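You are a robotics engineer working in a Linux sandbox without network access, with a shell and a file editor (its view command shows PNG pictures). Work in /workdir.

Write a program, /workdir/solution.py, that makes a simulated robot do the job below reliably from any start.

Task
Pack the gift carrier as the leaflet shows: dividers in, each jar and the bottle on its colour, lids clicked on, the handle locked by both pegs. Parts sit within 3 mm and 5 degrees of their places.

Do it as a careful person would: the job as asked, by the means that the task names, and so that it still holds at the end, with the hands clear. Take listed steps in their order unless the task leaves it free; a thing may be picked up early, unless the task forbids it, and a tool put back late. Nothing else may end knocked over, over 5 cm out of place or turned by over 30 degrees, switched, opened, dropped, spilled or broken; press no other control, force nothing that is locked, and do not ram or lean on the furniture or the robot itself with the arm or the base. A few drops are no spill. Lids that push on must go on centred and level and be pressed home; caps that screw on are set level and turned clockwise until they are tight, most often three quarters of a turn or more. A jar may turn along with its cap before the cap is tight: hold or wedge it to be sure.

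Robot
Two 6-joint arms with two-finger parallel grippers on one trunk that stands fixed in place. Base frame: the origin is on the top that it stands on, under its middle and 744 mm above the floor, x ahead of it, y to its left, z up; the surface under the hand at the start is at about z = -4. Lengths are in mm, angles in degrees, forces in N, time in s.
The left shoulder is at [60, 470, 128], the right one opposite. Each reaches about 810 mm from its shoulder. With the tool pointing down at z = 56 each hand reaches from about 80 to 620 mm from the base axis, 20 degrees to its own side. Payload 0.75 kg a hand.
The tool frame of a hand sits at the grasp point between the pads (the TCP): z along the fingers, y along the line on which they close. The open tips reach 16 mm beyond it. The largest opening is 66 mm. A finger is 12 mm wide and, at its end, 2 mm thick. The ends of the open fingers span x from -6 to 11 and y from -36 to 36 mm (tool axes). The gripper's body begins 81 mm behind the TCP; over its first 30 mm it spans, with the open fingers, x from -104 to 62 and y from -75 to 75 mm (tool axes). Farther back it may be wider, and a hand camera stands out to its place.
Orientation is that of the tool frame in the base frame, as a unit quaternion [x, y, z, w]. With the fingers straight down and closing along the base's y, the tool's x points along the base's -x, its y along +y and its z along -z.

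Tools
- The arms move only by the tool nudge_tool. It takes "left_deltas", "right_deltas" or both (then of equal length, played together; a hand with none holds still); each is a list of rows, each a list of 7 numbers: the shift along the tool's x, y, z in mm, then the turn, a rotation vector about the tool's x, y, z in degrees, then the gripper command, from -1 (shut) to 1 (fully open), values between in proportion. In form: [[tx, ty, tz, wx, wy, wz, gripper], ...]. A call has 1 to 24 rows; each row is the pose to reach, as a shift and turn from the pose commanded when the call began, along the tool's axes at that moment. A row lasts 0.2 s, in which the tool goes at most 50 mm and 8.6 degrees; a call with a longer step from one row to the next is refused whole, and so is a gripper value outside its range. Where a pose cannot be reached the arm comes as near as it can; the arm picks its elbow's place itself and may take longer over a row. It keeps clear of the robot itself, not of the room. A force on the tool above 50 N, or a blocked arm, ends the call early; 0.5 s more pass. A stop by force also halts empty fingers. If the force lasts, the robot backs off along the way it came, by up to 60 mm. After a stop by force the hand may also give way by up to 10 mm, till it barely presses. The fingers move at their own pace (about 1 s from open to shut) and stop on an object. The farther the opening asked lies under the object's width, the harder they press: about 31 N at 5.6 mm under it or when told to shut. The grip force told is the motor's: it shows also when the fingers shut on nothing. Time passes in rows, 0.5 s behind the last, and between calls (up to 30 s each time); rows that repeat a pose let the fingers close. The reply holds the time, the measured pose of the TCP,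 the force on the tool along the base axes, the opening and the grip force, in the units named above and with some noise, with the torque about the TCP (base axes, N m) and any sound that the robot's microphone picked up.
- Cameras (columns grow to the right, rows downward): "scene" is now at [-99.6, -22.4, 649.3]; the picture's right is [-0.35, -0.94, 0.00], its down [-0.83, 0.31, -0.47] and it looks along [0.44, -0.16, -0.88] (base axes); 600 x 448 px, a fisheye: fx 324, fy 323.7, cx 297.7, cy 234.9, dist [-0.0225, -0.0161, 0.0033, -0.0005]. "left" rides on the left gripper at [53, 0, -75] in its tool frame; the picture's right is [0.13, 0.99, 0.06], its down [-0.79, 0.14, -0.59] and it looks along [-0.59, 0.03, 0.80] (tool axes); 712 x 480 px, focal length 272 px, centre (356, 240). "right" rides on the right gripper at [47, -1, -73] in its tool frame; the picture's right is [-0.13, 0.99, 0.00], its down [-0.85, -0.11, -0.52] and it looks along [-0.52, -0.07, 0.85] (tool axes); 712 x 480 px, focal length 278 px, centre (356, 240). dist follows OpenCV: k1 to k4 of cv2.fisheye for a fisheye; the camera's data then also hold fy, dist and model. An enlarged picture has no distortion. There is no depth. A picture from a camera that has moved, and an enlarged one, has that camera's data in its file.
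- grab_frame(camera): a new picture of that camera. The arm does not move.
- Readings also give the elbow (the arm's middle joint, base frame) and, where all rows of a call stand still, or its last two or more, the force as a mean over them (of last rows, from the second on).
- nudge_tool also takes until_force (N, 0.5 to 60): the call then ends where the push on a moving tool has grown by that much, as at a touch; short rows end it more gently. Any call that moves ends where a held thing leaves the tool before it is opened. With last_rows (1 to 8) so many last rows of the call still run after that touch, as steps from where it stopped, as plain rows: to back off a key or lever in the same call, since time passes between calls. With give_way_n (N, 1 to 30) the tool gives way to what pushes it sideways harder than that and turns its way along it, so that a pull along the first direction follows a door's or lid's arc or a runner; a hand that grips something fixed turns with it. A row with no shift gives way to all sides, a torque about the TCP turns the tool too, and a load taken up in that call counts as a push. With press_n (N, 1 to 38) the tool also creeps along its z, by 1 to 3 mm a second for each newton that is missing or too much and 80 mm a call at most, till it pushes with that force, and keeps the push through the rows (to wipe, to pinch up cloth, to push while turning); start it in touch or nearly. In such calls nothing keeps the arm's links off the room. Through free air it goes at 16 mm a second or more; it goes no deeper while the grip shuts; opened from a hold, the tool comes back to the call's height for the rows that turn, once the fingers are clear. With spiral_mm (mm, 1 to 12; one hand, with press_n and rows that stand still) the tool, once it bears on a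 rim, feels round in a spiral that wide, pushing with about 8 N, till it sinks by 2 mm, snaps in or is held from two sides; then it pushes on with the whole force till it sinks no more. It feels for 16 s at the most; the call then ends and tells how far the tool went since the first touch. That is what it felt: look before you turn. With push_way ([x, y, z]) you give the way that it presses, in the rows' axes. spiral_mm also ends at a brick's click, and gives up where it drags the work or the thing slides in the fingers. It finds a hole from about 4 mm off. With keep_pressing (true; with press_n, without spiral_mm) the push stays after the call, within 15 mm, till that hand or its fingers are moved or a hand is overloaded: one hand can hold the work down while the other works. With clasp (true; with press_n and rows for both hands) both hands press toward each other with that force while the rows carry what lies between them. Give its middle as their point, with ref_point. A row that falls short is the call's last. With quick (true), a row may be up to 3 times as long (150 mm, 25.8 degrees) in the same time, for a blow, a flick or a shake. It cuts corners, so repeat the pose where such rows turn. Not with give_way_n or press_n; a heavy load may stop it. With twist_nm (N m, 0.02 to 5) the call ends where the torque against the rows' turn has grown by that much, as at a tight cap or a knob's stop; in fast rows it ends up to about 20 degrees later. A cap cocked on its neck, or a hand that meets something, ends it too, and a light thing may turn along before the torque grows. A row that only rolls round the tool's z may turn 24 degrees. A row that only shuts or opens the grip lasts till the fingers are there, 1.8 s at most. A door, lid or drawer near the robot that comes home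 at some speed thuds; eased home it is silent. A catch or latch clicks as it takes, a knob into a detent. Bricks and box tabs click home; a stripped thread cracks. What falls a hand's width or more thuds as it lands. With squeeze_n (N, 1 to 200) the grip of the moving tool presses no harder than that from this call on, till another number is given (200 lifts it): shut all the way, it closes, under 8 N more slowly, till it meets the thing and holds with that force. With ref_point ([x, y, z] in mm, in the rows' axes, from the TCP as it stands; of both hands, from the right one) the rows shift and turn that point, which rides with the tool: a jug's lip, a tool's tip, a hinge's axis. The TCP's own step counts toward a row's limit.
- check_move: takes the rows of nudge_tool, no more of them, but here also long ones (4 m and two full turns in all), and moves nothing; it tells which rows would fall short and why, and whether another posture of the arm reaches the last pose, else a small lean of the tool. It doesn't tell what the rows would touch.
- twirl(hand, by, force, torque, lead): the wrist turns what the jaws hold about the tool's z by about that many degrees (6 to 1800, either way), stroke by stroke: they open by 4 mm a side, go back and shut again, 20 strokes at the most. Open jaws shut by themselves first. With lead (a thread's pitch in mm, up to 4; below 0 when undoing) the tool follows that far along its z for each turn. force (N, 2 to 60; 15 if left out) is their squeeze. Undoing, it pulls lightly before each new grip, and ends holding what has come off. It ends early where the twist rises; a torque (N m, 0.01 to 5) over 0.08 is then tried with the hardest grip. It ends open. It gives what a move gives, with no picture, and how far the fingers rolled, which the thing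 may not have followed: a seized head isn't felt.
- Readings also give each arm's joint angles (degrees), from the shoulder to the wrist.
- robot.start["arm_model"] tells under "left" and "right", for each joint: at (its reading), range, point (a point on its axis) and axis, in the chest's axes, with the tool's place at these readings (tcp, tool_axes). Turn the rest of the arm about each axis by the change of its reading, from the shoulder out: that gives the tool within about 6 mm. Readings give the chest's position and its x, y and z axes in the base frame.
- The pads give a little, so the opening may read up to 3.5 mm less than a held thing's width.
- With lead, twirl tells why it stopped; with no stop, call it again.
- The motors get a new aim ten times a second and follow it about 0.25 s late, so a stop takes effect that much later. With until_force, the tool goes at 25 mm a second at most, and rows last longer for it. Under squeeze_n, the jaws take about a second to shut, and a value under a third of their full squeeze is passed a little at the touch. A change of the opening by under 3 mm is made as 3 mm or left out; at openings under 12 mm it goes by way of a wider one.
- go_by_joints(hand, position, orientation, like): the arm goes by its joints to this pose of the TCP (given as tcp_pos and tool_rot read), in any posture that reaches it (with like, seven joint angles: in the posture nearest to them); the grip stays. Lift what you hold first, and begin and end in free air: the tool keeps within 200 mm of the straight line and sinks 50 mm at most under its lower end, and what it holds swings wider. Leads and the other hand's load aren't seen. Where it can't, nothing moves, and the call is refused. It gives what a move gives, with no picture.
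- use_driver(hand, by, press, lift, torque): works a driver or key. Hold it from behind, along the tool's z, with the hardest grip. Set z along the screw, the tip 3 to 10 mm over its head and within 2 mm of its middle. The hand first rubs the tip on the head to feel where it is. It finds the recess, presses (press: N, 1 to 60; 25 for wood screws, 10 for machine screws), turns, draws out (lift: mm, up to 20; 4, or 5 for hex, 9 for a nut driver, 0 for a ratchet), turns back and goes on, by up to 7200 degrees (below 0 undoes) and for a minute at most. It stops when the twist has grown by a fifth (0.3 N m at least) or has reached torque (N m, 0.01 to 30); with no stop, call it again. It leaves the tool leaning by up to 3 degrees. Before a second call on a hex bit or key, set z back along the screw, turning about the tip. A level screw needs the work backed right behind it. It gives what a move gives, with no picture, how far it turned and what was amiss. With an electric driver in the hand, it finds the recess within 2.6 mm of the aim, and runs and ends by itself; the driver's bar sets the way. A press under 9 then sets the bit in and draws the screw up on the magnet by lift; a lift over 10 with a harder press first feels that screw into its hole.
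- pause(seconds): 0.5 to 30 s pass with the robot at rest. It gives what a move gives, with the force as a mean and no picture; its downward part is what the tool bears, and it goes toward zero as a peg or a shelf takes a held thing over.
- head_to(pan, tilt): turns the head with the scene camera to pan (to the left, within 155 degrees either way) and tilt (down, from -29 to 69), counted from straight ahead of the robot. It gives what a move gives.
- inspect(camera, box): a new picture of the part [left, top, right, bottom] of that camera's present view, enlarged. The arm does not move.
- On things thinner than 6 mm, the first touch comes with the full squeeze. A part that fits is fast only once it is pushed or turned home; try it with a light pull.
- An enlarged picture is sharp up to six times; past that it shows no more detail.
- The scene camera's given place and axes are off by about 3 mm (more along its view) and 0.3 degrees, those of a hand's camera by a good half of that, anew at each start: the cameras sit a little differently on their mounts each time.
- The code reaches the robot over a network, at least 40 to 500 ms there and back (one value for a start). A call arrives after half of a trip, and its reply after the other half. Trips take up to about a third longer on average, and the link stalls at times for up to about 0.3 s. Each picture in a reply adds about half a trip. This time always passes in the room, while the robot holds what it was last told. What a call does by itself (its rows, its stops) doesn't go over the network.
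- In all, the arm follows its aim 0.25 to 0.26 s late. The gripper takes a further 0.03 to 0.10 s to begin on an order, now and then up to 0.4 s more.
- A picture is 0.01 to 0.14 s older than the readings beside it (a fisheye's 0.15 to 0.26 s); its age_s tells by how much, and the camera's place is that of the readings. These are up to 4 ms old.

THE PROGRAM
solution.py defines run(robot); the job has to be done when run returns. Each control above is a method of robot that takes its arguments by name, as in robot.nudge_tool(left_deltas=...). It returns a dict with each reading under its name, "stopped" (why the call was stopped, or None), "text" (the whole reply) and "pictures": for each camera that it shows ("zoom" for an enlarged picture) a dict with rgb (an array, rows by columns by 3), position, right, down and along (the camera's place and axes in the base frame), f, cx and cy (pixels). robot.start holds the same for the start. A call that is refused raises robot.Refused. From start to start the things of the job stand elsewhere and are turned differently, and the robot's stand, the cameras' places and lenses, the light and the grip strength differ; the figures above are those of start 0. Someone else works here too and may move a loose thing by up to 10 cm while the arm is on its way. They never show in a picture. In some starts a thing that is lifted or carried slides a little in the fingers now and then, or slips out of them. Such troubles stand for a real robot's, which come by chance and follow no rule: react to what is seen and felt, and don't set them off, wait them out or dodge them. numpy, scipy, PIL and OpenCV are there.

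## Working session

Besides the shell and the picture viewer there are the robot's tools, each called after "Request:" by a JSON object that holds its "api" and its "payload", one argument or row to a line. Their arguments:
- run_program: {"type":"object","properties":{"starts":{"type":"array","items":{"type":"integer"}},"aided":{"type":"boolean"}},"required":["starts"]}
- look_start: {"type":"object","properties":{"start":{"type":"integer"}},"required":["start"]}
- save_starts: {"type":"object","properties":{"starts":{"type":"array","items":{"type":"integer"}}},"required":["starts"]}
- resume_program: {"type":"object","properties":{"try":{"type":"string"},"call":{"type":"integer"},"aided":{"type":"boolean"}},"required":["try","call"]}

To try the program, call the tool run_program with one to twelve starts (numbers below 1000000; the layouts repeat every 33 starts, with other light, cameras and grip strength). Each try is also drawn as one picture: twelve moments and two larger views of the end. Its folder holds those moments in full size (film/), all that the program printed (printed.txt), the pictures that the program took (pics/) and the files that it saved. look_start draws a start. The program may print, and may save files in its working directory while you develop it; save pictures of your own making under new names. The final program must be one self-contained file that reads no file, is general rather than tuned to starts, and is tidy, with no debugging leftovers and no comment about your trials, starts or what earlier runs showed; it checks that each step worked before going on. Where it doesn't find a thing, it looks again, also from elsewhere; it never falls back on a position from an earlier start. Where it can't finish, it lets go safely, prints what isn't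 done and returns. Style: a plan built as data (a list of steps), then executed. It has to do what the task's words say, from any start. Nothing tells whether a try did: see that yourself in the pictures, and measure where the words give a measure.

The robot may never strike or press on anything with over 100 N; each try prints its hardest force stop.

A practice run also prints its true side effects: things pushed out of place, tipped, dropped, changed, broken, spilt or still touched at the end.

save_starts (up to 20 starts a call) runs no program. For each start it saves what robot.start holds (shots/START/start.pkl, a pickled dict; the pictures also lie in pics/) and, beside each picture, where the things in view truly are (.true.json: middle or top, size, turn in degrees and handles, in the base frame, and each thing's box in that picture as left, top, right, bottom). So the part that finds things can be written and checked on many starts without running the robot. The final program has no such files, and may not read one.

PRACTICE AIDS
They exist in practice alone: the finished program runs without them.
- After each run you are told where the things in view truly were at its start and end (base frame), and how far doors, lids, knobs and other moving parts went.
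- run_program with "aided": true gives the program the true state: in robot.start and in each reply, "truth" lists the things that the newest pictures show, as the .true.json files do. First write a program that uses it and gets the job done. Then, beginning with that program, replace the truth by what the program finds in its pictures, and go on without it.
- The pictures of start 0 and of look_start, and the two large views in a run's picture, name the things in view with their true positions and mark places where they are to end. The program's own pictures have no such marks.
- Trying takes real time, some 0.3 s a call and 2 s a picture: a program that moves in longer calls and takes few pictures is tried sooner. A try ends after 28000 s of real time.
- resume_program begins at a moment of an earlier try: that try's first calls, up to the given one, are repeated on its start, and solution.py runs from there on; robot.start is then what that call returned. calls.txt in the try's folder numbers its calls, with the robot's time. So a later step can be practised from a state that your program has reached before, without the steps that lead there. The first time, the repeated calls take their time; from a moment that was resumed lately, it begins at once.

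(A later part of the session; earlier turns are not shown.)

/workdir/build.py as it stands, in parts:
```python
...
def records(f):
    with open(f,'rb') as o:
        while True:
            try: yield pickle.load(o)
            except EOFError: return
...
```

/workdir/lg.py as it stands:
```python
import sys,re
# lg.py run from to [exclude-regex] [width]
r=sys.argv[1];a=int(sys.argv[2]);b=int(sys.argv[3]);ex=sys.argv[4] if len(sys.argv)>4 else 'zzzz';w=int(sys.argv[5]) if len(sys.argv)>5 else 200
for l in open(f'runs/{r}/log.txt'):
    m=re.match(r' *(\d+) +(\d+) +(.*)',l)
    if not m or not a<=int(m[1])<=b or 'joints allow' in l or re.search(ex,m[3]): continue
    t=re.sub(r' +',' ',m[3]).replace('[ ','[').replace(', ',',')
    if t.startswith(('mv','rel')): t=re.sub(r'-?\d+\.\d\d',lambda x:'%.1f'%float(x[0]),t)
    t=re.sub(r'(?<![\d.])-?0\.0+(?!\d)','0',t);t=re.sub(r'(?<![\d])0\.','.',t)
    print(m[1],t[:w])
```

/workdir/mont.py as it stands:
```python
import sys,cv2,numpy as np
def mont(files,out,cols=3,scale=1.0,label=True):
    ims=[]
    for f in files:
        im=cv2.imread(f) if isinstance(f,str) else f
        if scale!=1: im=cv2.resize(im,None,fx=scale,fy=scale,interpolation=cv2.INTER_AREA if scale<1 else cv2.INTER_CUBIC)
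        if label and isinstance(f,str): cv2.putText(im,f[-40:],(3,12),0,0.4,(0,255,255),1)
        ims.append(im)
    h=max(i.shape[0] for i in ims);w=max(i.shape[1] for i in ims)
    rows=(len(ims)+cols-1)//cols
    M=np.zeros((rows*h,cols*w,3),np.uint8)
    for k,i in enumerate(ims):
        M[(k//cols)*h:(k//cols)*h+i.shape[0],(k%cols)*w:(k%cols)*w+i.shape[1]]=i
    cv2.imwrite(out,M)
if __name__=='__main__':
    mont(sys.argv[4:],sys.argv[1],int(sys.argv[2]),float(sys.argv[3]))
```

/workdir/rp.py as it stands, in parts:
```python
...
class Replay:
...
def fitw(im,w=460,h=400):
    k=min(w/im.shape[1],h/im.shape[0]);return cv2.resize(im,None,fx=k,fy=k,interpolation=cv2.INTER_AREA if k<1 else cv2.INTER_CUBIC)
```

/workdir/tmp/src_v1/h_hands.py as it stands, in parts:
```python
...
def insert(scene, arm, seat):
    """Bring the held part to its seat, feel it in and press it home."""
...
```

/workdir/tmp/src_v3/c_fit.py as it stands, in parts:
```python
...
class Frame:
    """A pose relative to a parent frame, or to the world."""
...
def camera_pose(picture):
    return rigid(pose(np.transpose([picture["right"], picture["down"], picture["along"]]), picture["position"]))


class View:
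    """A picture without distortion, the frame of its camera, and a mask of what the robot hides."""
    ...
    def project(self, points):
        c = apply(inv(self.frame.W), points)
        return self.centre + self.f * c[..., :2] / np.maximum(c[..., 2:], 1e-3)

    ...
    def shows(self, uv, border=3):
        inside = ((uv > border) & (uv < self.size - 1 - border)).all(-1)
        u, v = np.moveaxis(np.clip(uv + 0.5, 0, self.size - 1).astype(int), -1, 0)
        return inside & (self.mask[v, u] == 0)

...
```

```bash
cd /workdir && cat src/i_job.py; cat drops.py; cat hooks.py; cat build.py
```

```text
# ---------------------------------------------------------------- the job

# A step puts a part of some kind (and hue), by a skill, at a seat that is given in the frame of the
# carrier or of the part of an earlier step. A step without a part checks all earlier ones.
Step = namedtuple("Step", "name kind skill seat on hue", defaults=(None,) * 5)
TRIES = 8


def survey(robot, arms):
    """Find the carrier, learn the arms' errors from it, and then find all the parts."""
    scene = Scene(robot, arms)
    views = scene.overview()
    scene.find_carrier(views)
    scene.find_lacking(views, toppled=False)
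    study_arms(scene, views)
    views, studied = scene.overview(), scene.carrier.T
    scene.follow_carrier(views)
    if norm(between(studied, scene.carrier.T)) > 2:
        raise Setback("the carrier was moved while it was looked at")
    scene.things = [thing for thing in scene.things if thing.kind not in KINDS]
    scene.find_lacking(views, toppled=False)
    scene.find_rack(views)
    return scene, views


def make_plan(scene, views):
    """The steps of the leaflet, with the colours that the carrier's cells show."""
    def seat(x, y, z, yaw=0):
        return pose(rz(yaw), np.multiply((x, y, z), scene.scale))

    hues = {cell: scene.tint(views, scene.carrier, (band(10, [FLOOR + 0.4]) + (*cell, 0)) * scene.scale)[0]
            for cell in CELLS}
    blue = min(CELLS, key=lambda cell: abs(wrap(hues[cell] - KINDS["bottle"].hue)))
    cells = sorted((cell for cell in CELLS if cell != blue), key=lambda cell: cell[1] == blue[1])
    return [
        Step("long divider", "long divider", slot_in, seat(0, 0, FLOOR)),
        Step("short divider 1", "short divider", slot_in, seat(-30, 0, FLOOR, 90)),
        Step("short divider 2", "short divider", slot_in, seat(30, 0, FLOOR, 90)),
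        *(Step(f"jar {i}", "jar", stand_in, seat(*cell, FLOOR), hue=hues[cell]) for i, cell in enumerate(cells, 1)),
        Step("bottle", "bottle", stand_in, seat(*blue, FLOOR)),
        *(Step(f"lid {i}", "lid", click_on, seat(0, 0, 51.5), on=f"jar {i}") for i in range(1, 6)),
        Step("check of the cells"),
        Step("handle", "handle", slot_in, seat(0, 0, 8)),
        Step("peg 1", "peg", pin_in, seat(1.7 - SOCKET_END, 0, PEG_HOLE - 8)),
        Step("peg 2", "peg", pin_in, seat(SOCKET_END - 1.7, 0, PEG_HOLE - 8, 180)),
        Step("last check"),
    ]


def search_table(scene):
    """Look, with the hands' cameras, for what the scene camera does not show."""
    for arm in scene.arms:
        for T in lookouts(scene, arm):
            if scene.lacking():
                travel(scene, arm, T)
                scene.find_lacking([arm.view()])


def choose(scene, step, plan, done):
    """The loose parts that would do for a step."""
    things = scene.loose(step.kind)
    if step.hue is not None and things:
        steps = [other for other in plan if other.kind == step.kind and other.name not in done]
        unlike = abs(wrap(np.subtract.outer([other.hue for other in steps], [thing.hue for thing in things])))
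        things = [things[j] for i, j in zip(*linear_sum_assignment(unlike ** 2)) if steps[i] is step]
    if not things:
        raise Setback(f"no {step.kind} for it is to be seen")
    return things


def verify(scene, things, done, arm=None):
    """Measure seated parts; the step of one that is off its place is to be done again.
    While the handle is not in the way, what stands loose in a cell is held to less than is allowed."""
    views = look_at_carrier(scene)
    for name, thing in list(done.items()):
        if thing in things and thing.parent is scene.carrier:
            miss, turn = measure(scene, views, thing, arm)
            strict = thing.kind in ("jar", "bottle") and "handle" not in done
            limit = min(WELL_PLACED + 0.3 * thing.doubts, MISS_ALLOWED) if strict else MISS_ALLOWED
            if miss > limit or turn > TURN_ALLOWED + TURN_DOUBT:
                thing.doubts += 1
                thing.attach(None)
                del done[name]
                raise Setback(f"{name} is {miss:.1f} mm and {turn:.1f} degrees off its place")


def perform(scene, step, plan, done):
    """Fetch the part of a step, seat it, and measure how it sits."""
    seat = Frame(step.seat, done[step.on] if step.on else scene.carrier)
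    for _ in range(5):
        carry = cheapest(plan_carry(scene, thing, seat.W) for thing in choose(scene, step, plan, done))
        if not np.isfinite(carry.cost):
            raise Setback(f"no hand can take the {step.kind} to its place")
        arm, thing = carry.arm, carry.thing
        take(scene, carry)
        if carry.place is None:
            break
        set_down(scene, arm, carry.place)
    else:
        raise Setback(f"the {step.kind} gets no nearer to its place")
    thing.seat = seat
    step.skill(scene, arm, seat)
    done[step.name] = thing
    verify(scene, thing.chain(), done, arm)


def review(scene, step, plan, done):
    """With the hands out of the way, measure all packed parts that are still in sight."""
    for arm in scene.arms:
        park(scene, arm)
    verify(scene, scene.all("jar", "bottle", "handle", "peg"), done)
    done[step.name] = None


def back_out(scene, arm):
    """Free a hand, with what it holds, from what it is close to."""
    with contextlib.suppress(Setback):
        check_hold(scene, arm)
    if not arm.held and arm.opening < arm.gap - 3:
        arm.fingers(arm.gap + ROOM_TO_LEAVE)
    out = way_out(scene, arm.held) if arm.held else EZ
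    poses = [shift(*out * way) @ arm.tool.T for way in range(0, 55, 5)]
    free = scene.clearance(poses, arm.points(), [arm.tool], 5).argmax()
    if free:
        arm.glide(poses[free], 3, free=False)


def put_aside(scene, arm):
    """Put the held thing at a free place, upright if the hold allows it."""
    thing, near = arm.held, (200, 200 * SIDES[arm.side])
    hold = arm.hold._replace(T=inv(thing.W) @ arm.tool.T)
    for low, attitude, more in itertools.product((0, 15, 30), (UPRIGHT, KINDS[thing.kind].toppled), (0, 3, 7)):
        options = [(*reach_cost(scene, arm, thing, hold, place), place)
                   for place in free_places(scene, thing, near, 45, 6, attitude, low + more)]
        cost, grip, place = min(options, key=lambda option: option[0], default=(np.inf, None, None))
        if np.isfinite(cost):
            thing.T = thing.T @ hold.T @ inv(grip)
            return set_down(scene, arm, place)
    raise Setback(f"there is no room to set the {thing.kind} down")


def recover(scene):
    """After a setback: free the hands, and find out anew where everything is."""
    for arm in scene.arms:
        back_out(scene, arm)
        park(scene, arm)
        arm.go_home_by_joints()
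        with contextlib.suppress(Setback):
            check_hold(scene, arm)
    views = scene.overview()
    scene.follow_carrier(views)
    scene.update(views)
    for arm in scene.arms:
        if arm.held:
            put_aside(scene, arm)
    search_table(scene)


def execute(scene, plan, done):
    """Always work on the first step that is not done, till none is left or one has failed too often."""
    failures, upset = {step.name: 0 for step in plan}, bool(scene.lacking())
    while len(done) < len(plan) and max(failures.values()) < TRIES:
        step = next(step for step in plan if step.name not in done)
        try:
            if upset:
                recover(scene)
            (perform if step.kind else review)(scene, step, plan, done)
            upset = False
        except Setback as setback:
            print(f"{step.name}: {setback}")
            failures[step.name] += 1
            upset = True
    for arm in sorted(scene.arms, key=lambda arm: arm.held is None):
        try:
            back_out(scene, arm)
            if arm.held:
                put_aside(scene, arm)
            park(scene, arm)
        except Setback as setback:
            print(f"The {arm.side} hand is not parked: {setback}")


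def run(robot):
    arms = [Arm(robot, side) for side in SIDES]
    for _ in range(3):
        try:
            for arm in arms:
                arm.go_home_by_joints()
            scene, views = survey(robot, arms)
            break
        except Setback as setback:
            print(f"survey: {setback}")
    else:
        print("Not done: the whole job, since the kit was not made out.")
        return
    plan, done = make_plan(scene, views), {}
    execute(scene, plan, done)
    left = [step.name for step in plan if step.name not in done]
    print("Not done: " + ", ".join(left) if left else "The carrier is packed and its handle is locked.")

# ---- dev: deliberate releases
_travel = travel
class _D: rng = None; todo = None; P = dict.fromkeys(KINDS, 0.55); salt = 0
def travel(scene, arm, T):
    if _D.rng is None:
        _D.rng = np.random.default_rng(int(1000 * abs(sum(arm.robot.start['left_tcp_pos']))) + _D.salt)
        _D.todo = {k: int(_D.rng.integers(KINDS[k].number)) for k in KINDS if _D.rng.random() < _D.P[k]}
    k = arm.held.kind if arm.held else None
    if k in _D.todo:
        _D.todo[k] -= 1
        if _D.todo[k] == -1:
            for other in scene.arms:
                if other is not arm: park(scene, other)
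            arm.drop_fix(); way = route(scene, arm, T); i = int(_D.rng.integers(1, len(way) - 3))
            arm.move(way[:i]); arm.opening = min(arm.gap + 8, 66); _log('RELEASE', k, arm.held.W[:3, 3].round(), i, len(way))
            print('RELEASE', k, arm.held.W[:3, 3].round().astype(int).tolist())
            arm.move(way[i:i + 2]); arm.fingers(0)
            raise Setback('released')
    _travel(scene, arm, T)


# ================= DEV HOOKS (not part of the final program)
import pickle as _pk, io as _io, time as _tm, traceback as _tb, os as _os, base64 as _b64, zlib as _zl
np.set_printoptions(precision=2, suppress=True, linewidth=250, floatmode='fixed', sign=' ')
class _S: n = 0; t = 0.0; depth = 0; replies = []; scene = None; out = 'log.txt'; fits = 0; save = True; state = None; heard = ''
def _log(*a):
    with open(_S.out, 'a') as f: print('%4d %5.0f' % (_S.n, _S.t), ' ' * _S.depth, *a, file=f)
class _Rob:
    def __init__(s, r): s._r = r; s.start = r.start; s.Refused = r.Refused
    def __getattr__(s, name):
        def call(**k):
            r = getattr(s._r, name)(**k); _S.n += 1; _S.t = r.get('t', _S.t)
            slim = {a: b for a, b in r.items() if a != 'pictures'}
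            slim['pictures'] = {c: {a: b for a, b in p.items() if a != 'rgb'} for c, p in r.get('pictures', {}).items()}
            for p in r.get('pictures', {}).values(): p['n'] = _S.n
            if _S.save:
                with open('replies.pkl', 'ab') as f: _pk.dump((_S.n, name, k, slim), f)
            if 'head pan, tilt' in r['text']:
                extra = [l for l in r['text'].split('\n') if l.strip() and not l.startswith(('t:', 'left_', 'right_', 'chest', 'head pan')) and 'joints allow' not in l]
                if extra: _log('TEXT', ' | '.join(extra)[:300])
            return r
        return call
def _dump(obj):
    class P(_pk.Pickler):
        def persistent_id(s, o):
            if isinstance(o, type) and globals().get(o.__name__) is o: return ('cls', o.__name__)
            if isinstance(o, _Rob): return ('robot',)
            if type(o) is type(_dump):
                for k, v in globals().items():
                    if v is o: return ('cls', k)
            if isinstance(o, np.ndarray) and o.dtype == np.uint8: return ('zeros', o.shape)
            if isinstance(o, Shape):
                for k, b in SHAPES.items():
                    if b.tangents is o.tangents: return ('shape', k, float(o.bounds()[1, 2] / b.bounds()[1, 2]))
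    f = _io.BytesIO(); P(f, 4).dump(obj); return f.getvalue()
def _load(data, robot):
    class U(_pk.Unpickler):
        def persistent_load(s, p):
            return {'cls': lambda: globals()[p[1]], 'robot': lambda: robot, 'zeros': lambda: np.zeros(p[1], np.uint8), 'shape': lambda: SHAPES[p[1]].scaled(p[2])}[p[0]]()
    return U(_io.BytesIO(data)).load()
def _brief(x):
    if isinstance(x, Thing): return '%s@%s' % (x.kind, x.W[:3, 3].round().astype(int).tolist())
    if isinstance(x, Arm): return x.side
    if isinstance(x, Step): return x.name
    if isinstance(x, Carry): return '%s %s cost %.1f tilt %.0f %s q%s' % (x.arm.side, _brief(x.thing), x.cost, 180 - lean(x.taken), 'seat' if x.place is None else x.place[:2, 3].round().tolist(), x.arm.joints(x.thing.W @ x.taken).round().astype(int).tolist())
    return ''
def _wrap(name, after=None):
    if name not in globals(): return
    f = globals()[name]
    def g(*a, **k):
        _log('>' + name, *[b for b in map(_brief, a) if b])
        if _S.save and not any(isinstance(x, list) and x and isinstance(x[0], View) for x in a):
            with open('snaps.pkl', 'ab') as o: _pk.dump((_S.n, name, _dump((a, k, _S.state))), o)
        _S.depth += 1
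        try: r = f(*a, **k)
        except Setback as e:
            if not hasattr(e, 'told'): _log('SETBACK', e); e.told = 1
            raise
        finally: _S.depth -= 1
        if after: after(r, *a)
        return r
    globals()[name] = g
def _frame_name(fr):
    if isinstance(fr, Thing): return fr.kind
    for a in _S.scene.arms:
        for n in ('tool', 'pads', 'camera'):
            if getattr(a, n) is fr: return n
    return 'head' if fr is _S.scene.head else 'frame'
_fit = fit
def fit(views, things, priors, others=(), coarse=True):
    before = {f: f.T.copy() for f in priors}
    r = _fit(views, things, priors, others, coarse)
    if not _S.fits:
        _log('fit', [v.n for v in views], ' '.join('%s %.2f/%d' % (t.kind, *s) for t, s in r[1].items()), '|', ' '.join('%s%s' % (_frame_name(f), between(T, f.T).round(1).tolist()) for f, T in before.items()).replace(', ', ' '))
    return r
def _patch(cls, name, before=None, after=None):
    f = getattr(cls, name)
    def g(*a, **k):
        if before: before(*a, **k)
        try: return f(*a, **k)
        finally:
            if after: after(*a, **k)
    setattr(cls, name, g)
_patch(View, '__init__', lambda s, p, fr: setattr(s, 'n', p.get('n', 0)))
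_patch(Scene, '__init__', lambda s, *a: setattr(_S, 'scene', s))
def _quiet(d): return lambda *a, **k: setattr(_S, 'fits', _S.fits + d)
for _n in ('update', 'add_best'): _patch(Scene, _n, _quiet(1), _quiet(-1))
_patch(Scene, 'update', None, lambda s, *a, **k: _log('scene', ' '.join(_brief(t).replace(' ', '') + ('h%.0f' % t.hue if t.kind == 'jar' else '') + ('L%.0f' % lean(t.W) if lean(t.W) > 8 else '') for t in s.things[1:] if t.parent is None)))
_patch(Scene, 'calibrate', None, lambda s, looks, v: _log('calib', len(looks), 'k %.4f' % s.scale, s.carrier.T[:3, 3], *[(a.offsets, between(a.told_mount, a.camera.T), a.footing[:3, 3]) for a in s.arms],
    'res', np.std([between(s.carrier.T @ c, a.footing @ forward(a.side, q + a.offsets) @ a.camera.T) for a, q, c, _ in looks], axis=0)))
_patch(Arm, 'move', None, lambda s, poses, push=(0, 0, 0), free=True: _log('mv', len(poses), poses[-1][:3, 3].round(1), 'miss', s.tool.T[:3, 3] - poses[-1][:3, 3], rotvec(s.tool.T @ inv(poses[-1])), 'gap', s.gap, *(['push', np.array(push)] if norm(push) else [])))
_patch(Arm, 'fingers', None, lambda s, o: _log('fingers %.1f' % o, s.gap))
def _rel(r, scene, arm, seat, *a): _log('  rel', between(seat.W, arm.held.W), 'pads', between(shift(*PAD), arm.pads.T), 'fix', between(arm.model(), arm.tool.T))
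_wrap('watch', _rel)
def _meas(r, scene, views, thing, *a):
    m = shift(*thing.shape.bounds().mean(0)); S_ = nearest_like(thing, thing.seat)
    _log('  MEASURED', thing.kind, '%.1f %.1f' % r, (thing.T @ m)[:3, 3] - (S_ @ m)[:3, 3], between(S_, thing.T)[3:], 'seat', thing.seat.T[:2, 3].round().astype(int).tolist())
_wrap('measure', _meas)
_wrap('make_plan', lambda r, *a: _log('hues', [round(s.hue) for s in r if s.hue is not None]))
for _n in ('perform', 'take', 'locate', 'slot_in', 'stand_in', 'click_on', 'pin_in', 'set_down', 'let_go', 'recover', 'search_table', 'review', 'put_aside', 'hand_over'): _wrap(_n)
Arm.tried = []; Thing.fallen = False; Thing.doubts = 0; Arm.hold = Hold(0, np.eye(4), 44, 12)
_execute = execute
def execute(*a):
    _S.state = a; _S.scene = a[0]
    return _execute(*a)
_run = run
def run(robot):
    robot = _Rob(robot); t0 = _tm.process_time()
    with open('replies.pkl', 'ab') as f: _pk.dump((0, 'start', {}, dict(robot.start, pictures={c: {a: b for a, b in p.items() if a != 'rgb'} for c, p in robot.start.get('pictures', {}).items()})), f)
    try:
        if _RESUME:
            st = _S.state = _load(_zl.decompress(_b64.b64decode(_RESUME)), robot)[2]; _S.scene = st[0]
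            if _FIRST == 'recover':
                try: recover(st[0])
                except Setback as e: print(e)
            execute(*st)
        else: _run(robot)
    except Exception:
        _log(_tb.format_exc()); print(_tb.format_exc()[-400:])
    print('calls', _S.n, 'cpu %.0f' % (_tm.process_time() - t0))
_RESUME = None
import glob,sys,pickle,zlib,base64
def records(f):
    with open(f,'rb') as o:
        while True:
            try: yield pickle.load(o)
            except EOFError: return
if __name__=='__main__':
    t=''.join(open(f).read() for f in sorted(glob.glob('/workdir/src/*.py'))).rstrip()+'\n'
    if sys.argv[1]!='final': t+=open('/workdir/hooks.py').read()
    if sys.argv[1]=='resume':
        name,s=[(name,d) for n,name,d in records(f'/workdir/runs/{sys.argv[2]}/snaps.pkl') if n==int(sys.argv[3])][0]
        t+='_FIRST = %r\n'%name
        t+='_RESUME = %r\n'%base64.b64encode(zlib.compress(s))
    for f in sys.argv[2:]:
        if f.endswith('.py'): t+=open(f).read()
    open('/workdir/solution.py','w').write(t);compile(t,'solution.py','exec');print(t.count('\n'),'lines')
```

```bash
cd /workdir && ls runs | wc -l && for d in runs/*; do if [ -f $d/printed.txt ] && ! grep -q RELEASE $d/printed.txt; then n=$(grep -c "left the tool\|left the fingers" $d/printed.txt); if [ $n -gt 0 ]; then echo "$d: $(grep 'left the tool\|left the fingers' $d/printed.txt | cut -d: -f1 | tr '\n' ';') => $(grep 'Not done\|is packed' $d/printed.txt | cut -c1-50)"; fi; fi; done; cat rp.py; cat dev.py | head -60
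```

```text
78
runs/014_start11: jar 1;jar 1;jar 5;jar 5; => Not done: peg 1, peg 2, last check
runs/014_start5: jar 4;jar 4; => Not done: jar 4, jar 5, bottle, lid 1, lid 2, lid 
runs/014_start6: bottle;bottle; => Not done: bottle, lid 1, lid 2, lid 3, lid 4, lid 
runs/020_start18: short divider 2; => The carrier is packed and its handle is locked.
runs/020_start8: long divider; => The carrier is packed and its handle is locked.
runs/022_start19: handle; => Not done: peg 1, peg 2, last check
runs/022_start40: handle; => The carrier is packed and its handle is locked.
runs/023_start19: short divider 1; => Not done: short divider 2, jar 1, jar 2, jar 3, ja
from dev import *
from build import records
exec(compile(open('/workdir/hooks.py').read(),'hooks.py','exec'),sys.modules['dev'].__dict__)
from dev import *
import dev
S=dev._S;S.save=False;S.out='/dev/null'
class Diverged(Exception): pass
class Replay:
    Refused=RuntimeError
    def __init__(s,run):
        s.run=run;s.R={n:(name,k,r) for n,name,k,r in records(f'runs/{run}/replies.pkl')}
        f=f"shots/{run.split('start')[1]}/start.pkl"
        s.start=s.R[0][2] if 0 in s.R else pickle.load(open(f,'rb')) if os.path.exists(f) else None
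        s.snaps=list(records(f'runs/{run}/snaps.pkl')) if os.path.exists(f'runs/{run}/snaps.pkl') else []
        ns=[n for n in s.R if n and s.R[n][2]['pictures']];fs=sorted((f for f in glob.glob(f'runs/{run}/pics/*.png') if '/000_' not in f),key=lambda f:int(f.split('/')[-1].split('_')[0]))
        if len(ns)!=len(fs): print('pics',len(ns),len(fs))
        s.files=dict(zip(ns[::-1],fs[::-1]))
        s.rob=dev._Rob(s)
    def reply(s,n):
        name,k,r=s.R[n];r=dict(r);r['pictures']={c:dict(p,n=n,rgb=cv2.imread(s.files[n])[:,:,::-1].copy()) for c,p in r['pictures'].items()};return r
    def pic(s,n): return list(s.reply(n)['pictures'].values())[0]
    def __getattr__(s,name):
        def call(**k):
            if S.n+1 not in s.R or s.R[S.n+1][0]!=name: raise Diverged(name)
            return s.reply(S.n+1)
        return call
    def state(s,n,name):
        d=[d for m,x,d in s.snaps if m==n and x==name][0];a,k,st=dev._load(d,s.rob);S.n=n;S.scene=a[0];S.state=st;return a
    def each(s,name):
        for m,x,d in s.snaps:
            if x==name: yield m,s.state(m,name)
VIEWS=[]
dev._patch(View,'__init__',None,lambda s,*a:(VIEWS.append(s),VIEWS.__delitem__(slice(0,-12))))
def crop(view,things,k=2,pad=25,others=None,gamma=.7):
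    im=draw(view,things,S.scene.things if others is None else others,k)
    uv=view.project(apply(things[0].W,things[0].shape.points));a=np.clip(uv.min(0)-pad,0,view.size-40)*k;b=np.clip(uv.max(0)+pad,40,view.size)*k
    im=im[int(a[1]):int(b[1]),int(a[0]):int(b[0])];return np.ascontiguousarray((255*(im/255)**gamma).astype(np.uint8))
def fitw(im,w=460,h=400):
    k=min(w/im.shape[1],h/im.shape[0]);return cv2.resize(im,None,fx=k,fy=k,interpolation=cv2.INTER_AREA if k<1 else cv2.INTER_CUBIC)
import os
os.environ['OPENBLAS_NUM_THREADS']='1'
import glob,pickle,sys,time,json
for _f in sorted(glob.glob('/workdir/src/*.py')): exec(compile(open(_f).read(),_f,'exec'))
from mont import mont
np.set_printoptions(precision=2,suppress=True,linewidth=200,floatmode='fixed',sign=' ')
def draw(view,things,others=(),k=1,col=(0,255,0),im=None):
    if im is None:
        im=view.rgb[:,:,::-1].copy(); im[view.mask>0]=im[view.mask>0]//2+np.uint8([60,0,0])
        if k!=1: im=cv2.resize(im,None,fx=k,fy=k,interpolation=cv2.INTER_CUBIC)
    for t in things:
        P,_,_=visible_edges(view,t,[*things,*others])
        for u in (view.project(P)+0.5)*k-0.5: cv2.circle(im,(int(round(u[0])),int(round(u[1]))),1,col,-1)
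    return im
```

```bash
cd /workdir && for d in runs/024_*; do echo "== $d"; cat $d/printed.txt | cut -c1-110 | uniq -c | head -14; done; cat tru.py; cat pics.py; ls runs/024_start35 | head -20; du -sh runs; df -h . | tail -1
```

```text
== runs/024_start33
      1 RELEASE short divider [238, 275, 60]
      1 short divider 1: released
      5 short divider 2: the short divider is not where it was seen
      1 short divider 2: the fingers did not shut on the short divider
      2 short divider 2: the short divider is not where it was seen
      1 Not done: short divider 2, jar 1, jar 2, jar 3, jar 4, jar 5, bottle, lid 1, lid 2, lid 3, lid 4, lid 5, check
      1 calls 366 cpu 115
== runs/024_start34
      1 RELEASE short divider [309, 204, 54]
      1 short divider 2: released
      7 short divider 2: the short divider is not where it was seen
      1 Not done: short divider 2, jar 1, jar 2, jar 3, jar 4, jar 5, bottle, lid 1, lid 2, lid 3, lid 4, lid 5, check
      1 calls 260 cpu 79
== runs/024_start35
      1 RELEASE long divider [229, 76, 60]
      1 long divider: released
      7 long divider: no long divider for it is to be seen
      1 Not done: long divider, short divider 1, short divider 2, jar 1, jar 2, jar 3, jar 4, jar 5, bottle, lid 1, li
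      1 calls 269 cpu 322
== runs/024_start36
      1 RELEASE jar [372, -203, 77]
      1 jar 1: released
      1 jar 3: the jar does not go home
      1 RELEASE bottle [359, -396, 37]
      1 bottle: released
      1 RELEASE lid [175, 41, 93]
      1 lid 3: released
      1 The carrier is packed and its handle is locked.
      1 calls 744 cpu 118
== runs/024_start37
      1 RELEASE long divider [256, 216, 58]
      1 long divider: released
      1 short divider 1: the short divider is not where it was seen
      1 RELEASE jar [303, -222, 58]
      1 jar 4: released
      1 RELEASE bottle [329, -25, 85]
      1 bottle: released
      1 RELEASE peg [212, -196, 72]
      1 peg 2: released
      1 The carrier is packed and its handle is locked.
      1 calls 827 cpu 154
== runs/024_start41
      1 RELEASE short divider [344, 118, 60]
      1 short divider 1: released
      1 short divider 1: the fingers did not shut on the short divider
      1 short divider 1: the short divider is not where it was seen
      5 short divider 1: the fingers did not shut on the short divider
      1 Not done: short divider 1, short divider 2, jar 1, jar 2, jar 3, jar 4, jar 5, bottle, lid 1, lid 2, lid 3, li
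      1 calls 214 cpu 140
== runs/024_start42
      1 RELEASE lid [202, -37, 86]
      1 lid 2: released
      8 lid 5: the lid does not go in
      1 Not done: lid 5, check of the cells, handle, peg 1, peg 2, last check
      1 calls 1501 cpu 115
== runs/024_start44
      1 RELEASE short divider [304, 265, 54]
      1 short divider 2: released
      2 short divider 2: the short divider is not where it was seen
      2 short divider 2: the fingers did not shut on the short divider
      1 short divider 2: the short divider is not where it was seen
      1 short divider 2: the fingers did not shut on the short divider
      1 short divider 2: the short divider is not where it was seen
      1 Not done: short divider 2, jar 1, jar 2, jar 3, jar 4, jar 5, bottle, lid 1, lid 2, lid 3, lid 4, lid 5, check
      1 calls 242 cpu 53
== runs/024_start47
      1 jar 5: the jar is not where it was seen
      1 RELEASE bottle [211, -294, 86]
      1 bottle: released
      1 lid 4: jar 4 is 2.4 mm and 0.0 degrees off its place
      1 lid 5: jar 5 is 2.0 mm and 0.0 degrees off its place
      1 jar 5: the left arm was stopped: stopped in row 6 (left hand): the held thing left the tool; the commanded pos
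      6 jar 5: no jar for it is to be seen
      1 Not done: jar 5, check of the cells, handle, peg 1, peg 2, last check
      1 calls 796 cpu 188
== runs/024_start52
      1 RELEASE lid [221, -69, 104]
      1 lid 4: released
      8 lid 5: the lid is not where it was seen
      1 Not done: lid 5, check of the cells, handle, peg 1, peg 2, last check
      1 calls 624 cpu 106
# tru.py RUN name from to : true pose of things by call
import sys
from build import records
last=None
for n,name,k,r in records(f'runs/{sys.argv[1]}/replies.pkl'):
    if int(sys.argv[3])<=n<=int(sys.argv[4]):
        s=[(*t['centre'],t['yaw'],t['tilt'],*t['foot_top_z']) for t in r.get('truth') or [] if sys.argv[2] in t['name']]
        if s and s!=last: print(n,*['(%d %d %d y%d t%d z%d..%d)'%x for x in s])
        last=s or last
# pics.py RUN n n n : montage of raw pictures
from rp import *
r=Replay(sys.argv[1]);mont([fitw(r.pic(int(n))['rgb'],560,380) for n in sys.argv[2:]],'tmp/m.png',min(3,len(sys.argv)-2) if len(sys.argv)!=6 else 2,1)
calls.txt
film
film.png
log.txt
pics
printed.txt
replies.pkl
snaps.pkl
solution.py
6.0G	runs
/dev/vda        252G  7.6G   74G  10% /
```

```bash
cd /workdir && ls runs/024_start35/film && cat mont.py && python3 - <<'E'
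import cv2,glob,numpy as np
ims=[]
for s in (33,35,41,42,44,52):
    f=sorted(glob.glob(f'runs/024_start{s}/film/*'))
    im=cv2.imread(f[-1]);print(f[-1],im.shape)
E
python3 - <<'E'
import sys
sys.path.insert(0,'/workdir')
from build import records
for n,name,k,r in records('/workdir/runs/024_start42/replies.pkl'):
    if r.get('truth'): last=r['truth']
print(last[:3]);print([ (t['name'],t['centre'],t['tilt']) for t in last])
E
```

```text
00_0s.png
01_32s.png
02_62s.png
03_85s.png
04_114s.png
05_165s.png
06_217s.png
07_281s.png
08_379s.png
09_463s.png
10_622s.png
11_729s.png
import sys,cv2,numpy as np
def mont(files,out,cols=3,scale=1.0,label=True):
    ims=[]
    for f in files:
        im=cv2.imread(f) if isinstance(f,str) else f
        if scale!=1: im=cv2.resize(im,None,fx=scale,fy=scale,interpolation=cv2.INTER_AREA if scale<1 else cv2.INTER_CUBIC)
        if label and isinstance(f,str): cv2.putText(im,f[-40:],(3,12),0,0.4,(0,255,255),1)
        ims.append(im)
    h=max(i.shape[0] for i in ims);w=max(i.shape[1] for i in ims)
    rows=(len(ims)+cols-1)//cols
    M=np.zeros((rows*h,cols*w,3),np.uint8)
    for k,i in enumerate(ims):
        M[(k//cols)*h:(k//cols)*h+i.shape[0],(k%cols)*w:(k%cols)*w+i.shape[1]]=i
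    cv2.imwrite(out,M)
if __name__=='__main__':
    mont(sys.argv[4:],sys.argv[1],int(sys.argv[2]),float(sys.argv[3]))
runs/024_start33/film/11_661s.png (400, 640, 3)
runs/024_start35/film/11_729s.png (400, 640, 3)
runs/024_start41/film/11_413s.png (400, 640, 3)
runs/024_start42/film/11_1578s.png (400, 640, 3)
runs/024_start44/film/11_415s.png (400, 640, 3)
runs/024_start52/film/11_816s.png (400, 640, 3)
[{'name': 'gift carrier', 'centre': [273.0, 31.0, 16.0], 'size': [238.0, 130.0, 44.0], 'yaw': -85.0, 'tilt': 0, 'foot_top_z': [-6.0, 38.0]}, {'name': 'long divider', 'centre': [274.0, 31.0, 21.0], 'size': [181.0, 8.0, 34.0], 'yaw': 95.0, 'tilt': 0, 'foot_top_z': [4.0, 38.0]}, {'name': 'short divider', 'centre': [277.0, 1.0, 21.0], 'size': [121.0, 8.0, 34.0], 'yaw': -175.0, 'tilt': 0, 'foot_top_z': [4.0, 38.0]}]
[('gift carrier', [273.0, 31.0, 16.0], 0), ('long divider', [274.0, 31.0, 21.0], 0), ('short divider', [277.0, 1.0, 21.0], 0), ('short divider', [271.0, 62.0, 21.0], 0), ('star anise jar', [237.0, 87.0, 35.0], 0), ('cinnamon jar', [243.0, 28.0, 35.0], 0), ('clove jar', [248.0, -32.0, 35.0], 0), ('cardamom jar', [301.0, 98.0, 35.0], 0), ('coriander jar', [308.0, -26.0, 35.0], 0), ('fish sauce bottle', [302.0, 34.0, 51.0], 0), ('carrying handle', [424.0, 153.0, 57.0], 0), ('locking peg', [195.0, 415.0, 2.0], 0), ('locking peg', [240.0, -195.0, 2.0], 0), ('jar lid', [337.0, -177.0, 1.0], 180), ('jar lid', [243.0, 28.0, 63.0], 0), ('jar lid', [308.0, -26.0, 63.0], 0)]
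```

```bash
cd /workdir && grep -n "locate.*lid@\[33" runs/024_start42/log.txt | head -3; python3 lg.py 024_start42 600 680 "mv|fingers" 200 | head -40; python3 - <<'E'
import sys
sys.path.insert(0,'/workdir')
from build import records
for s,k in ((33,'short'),(34,'short'),(35,'long'),(41,'short'),(44,'short'),(52,'lid'),(47,'jar')):
    last=None
    for n,name,kk,r in records(f'/workdir/runs/024_start{s}/replies.pkl'):
        t=[ (t['centre'],t['yaw'],t['tilt'],t['foot_top_z']) for t in r.get('truth') or [] if k in t['name']]
        if t: last=(n,t)
    print(s,last)
E
```

```text
1305: 752   890     >locate right lid@[332, -179, -8]
1312: 754   895    >locate right lid@[332, -176, -8]
1486: 872   999     >locate right lid@[332, -179, -8]
600 fit [598,599,600] lid .72/145 | pads[.2 0 -.1 -.3 .3 -.1]
600 fit [598,599,600] lid .72/145 | pads[.2 .1 -.2 -.2 .5 -.1]
600 fit [598,599,600] lid .71/146 jar .75/104 carrier .85/639 | pads[0 .1 0 -.2 .2 -.1] carrier[0 0 0 0 0 0] tool[.2 0 -.1 0 -.1 0] jar[.8 -.2 0 0 0 0]
600 rel [.9 .8 9.9 -.1 -1.6 -.1] pads [-.8 .3 .1 -.8 4.7 -.2] fix [.2 -.3 -.7 -.4 -.2 0]
601 SETBACK the lid does not go in
601 >recover
611 fit [607,610,611] carrier .85/562 | carrier[0 -.1 0 0 0 0]
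611 scene carrier@[270,31,-7] leaflet@[507,-11,-7] handle@[424,152,-8] peg@[196,416,-8] peg@[235,-195,-8] rack@[300,274,-8]
611 >put_aside right
611 >set_down right
612 >watch right
614 fit [613,614] lid .65/89 | pads[.1 0 -.7 .1 1.2 0]
614 fit [613,614] lid .65/89 | pads[.1 0 -.7 .1 1.2 0]
614 fit [613,614] lid .65/89 | pads[.1 .1 0 .1 .5 0]
614 rel [.4 .1 17.6 -1.4 .9 .1] pads [-.7 .4 -.6 -.5 6.4 -.1] fix [0 0 0 0 0 0]
616 >let_go right
618 >locate right lid@[210,-269,-8]
619 fit [619] lid .73/72 | lid[.2 .7 -.2 0 0 0] tool[0 0 -.2 0 0 0]
619 fit [619] lid .74/72 | lid[-.1 0 0 0 0 0] tool[0 0 0 0 0 0]
619 >search_table
619 >perform lid 5
619 >take right lid@[210,-269,-8] cost 7.1 tilt 20 seat q[43,-9,149,28,28,-71]
621 >locate right lid@[210,-269,-8]
622 fit [622] lid .70/86 | lid[0 -.6 .7 0 0 0] tool[0 0 .7 -.1 -.3 0]
622 fit [622] lid .70/86 | lid[0 0 .1 0 0 0] tool[0 0 .1 -.1 -.2 0]
623 fit [622,623] peg .79/186 | peg[.3 -.3 .5 0 0 0]
627 >click_on right
629 >watch right
630 fit [630] carrier .85/293 | carrier[0 0 0 0 0 0]
631 fit [631] carrier .84/260 | frame[-.2 .5 -.7 -.1 0 -.1]
632 fit [630,631,632] lid .70/108 | pads[-.6 -.2 .5 -.9 -.2 .1]
632 fit [630,631,632] lid .67/111 | pads[-.4 -.3 .6 -1.2 -.4 .2]
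632 fit [630,631,632] lid .74/111 jar .79/186 carrier .85/614 | pads[-.1 .3 .1 .1 .3 0] carrier[0 0 0 0 0 0] tool[-.3 -.8 -.1 0 .1 0] jar[-1.3 .2 -.1 0 0 0]
632 rel [1.5 .3 19.6 .7 .1 -.1] pads [-.7 .2 .6 -.7 .1 .1] fix [-.3 -.8 -.1 0 .1 0]
637 >watch right
638 fit [638] carrier .86/281 | carrier[0 .1 0 0 0 0]
639 fit [639] carrier .85/243 | frame[-.2 .8 -.7 -.1 -.1 -.1]
640 fit [638,639,640] lid .74/110 | pads[.1 .2 -.2 0 1.1 0]
640 fit [638,639,640] lid .74/109 | pads[.1 .2 -.2 .1 1.1 0]
640 fit [638,639,640] lid .74/110 jar .81/153 carrier .85/572 | pads[-.1 0 .1 .1 -.2 0] carrier[0 0 0 0 0 0] tool[0 .2 -.2 0 0 0] jar[.2 .1 -.1 0 0 0]
33 (366, [([49.0, 212.0, 0.0], -90.0, 90, [-4.0, 4.0]), ([209.0, -47.0, 22.0], 177.0, 0, [6.0, 39.0])])
34 (260, [([295.0, 71.0, 20.0], 177.0, 0, [3.0, 36.0]), ([89.0, 299.0, -3.0], -46.0, 90, [-7.0, 1.0])])
35 (269, [([226.0, 30.0, 35.0], 87.0, 91, [7.0, 63.0])])
41 (214, [([323.0, 285.0, 19.0], 83.0, 0, [2.0, 37.0]), ([344.0, 112.0, 60.0], 142.0, 0, [43.0, 78.0])])
44 (242, [([279.0, 43.0, 16.0], -14.0, 0, [0.0, 31.0]), ([298.0, 242.0, 18.0], 88.0, 13, [-10.0, 46.0])])
52 (624, [([228.0, -93.0, 67.0], -113.0, 0, [59.0, 75.0]), ([236.0, -31.0, 67.0], -134.0, 0, [59.0, 75.0]), ([243.0, 36.0, 67.0], -51.0, 0, [59.0, 75.0])])
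47 (796, [([246.0, 64.0, 33.0], -111.0, 0, [4.0, 62.0]), ([240.0, 8.0, 33.0], -130.0, 0, [4.0, 62.0]), ([234.0, -49.0, 33.0], -40.0, 0, [4.0, 62.0]), ([304.0, 53.0, 33.0], -153.0, 0, [4.0, 62.0]), ([290.0, -54.0, 33.0], -129.0, 0, [4.0, 62.0]), ([240.0, 8.0, 59.0], -158.0, 0, [52.0, 66.0]), ([234.0, -49.0, 59.0], -113.0, 0, [52.0, 66.0]), ([304.0, 53.0, 59.0], 99.0, 0, [52.0, 66.0])])
```

```bash
cd /workdir && cat > t60.py <<'E'
from rp import *
ims=[]
for s,p in ((35,(226,30,35)),(41,(344,112,60)),(44,(298,242,18)),(42,(337,-177,1)),(52,(265,-40,60)),(47,(270,10,50))):
    r=Replay(f'024_start{s}')
    best=None
    for n in sorted(r.files)[::-1]:
        name,k,rep=r.R[n]
        if name=='inspect' and k['camera']=='scene':
            pic=r.pic(n);v=View(pic,Frame(camera_pose(pic)));uv=v.project(np.array([p],float))[0]
            if v.shows(uv[None],40)[0]: best=v;break
    a=np.clip(uv-(150,110),0,None).astype(int);ims.append(fitw(v.rgb[a[1]:a[1]+220,a[0]:a[0]+300,::-1],520,400));print(s,n,v.size,v.f)
mont(ims,'tmp/m.png',3,1)
E
./py t60.py
```

```text
35 246 [ 600  600] 986.8
41 204 [ 600  600] 981.0
44 237 [ 600  600] 812.4
42 1495 [ 600  600] 2238.2
52 617 [ 600  600] 982.4
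47 773 [ 600  600] 981.7
```

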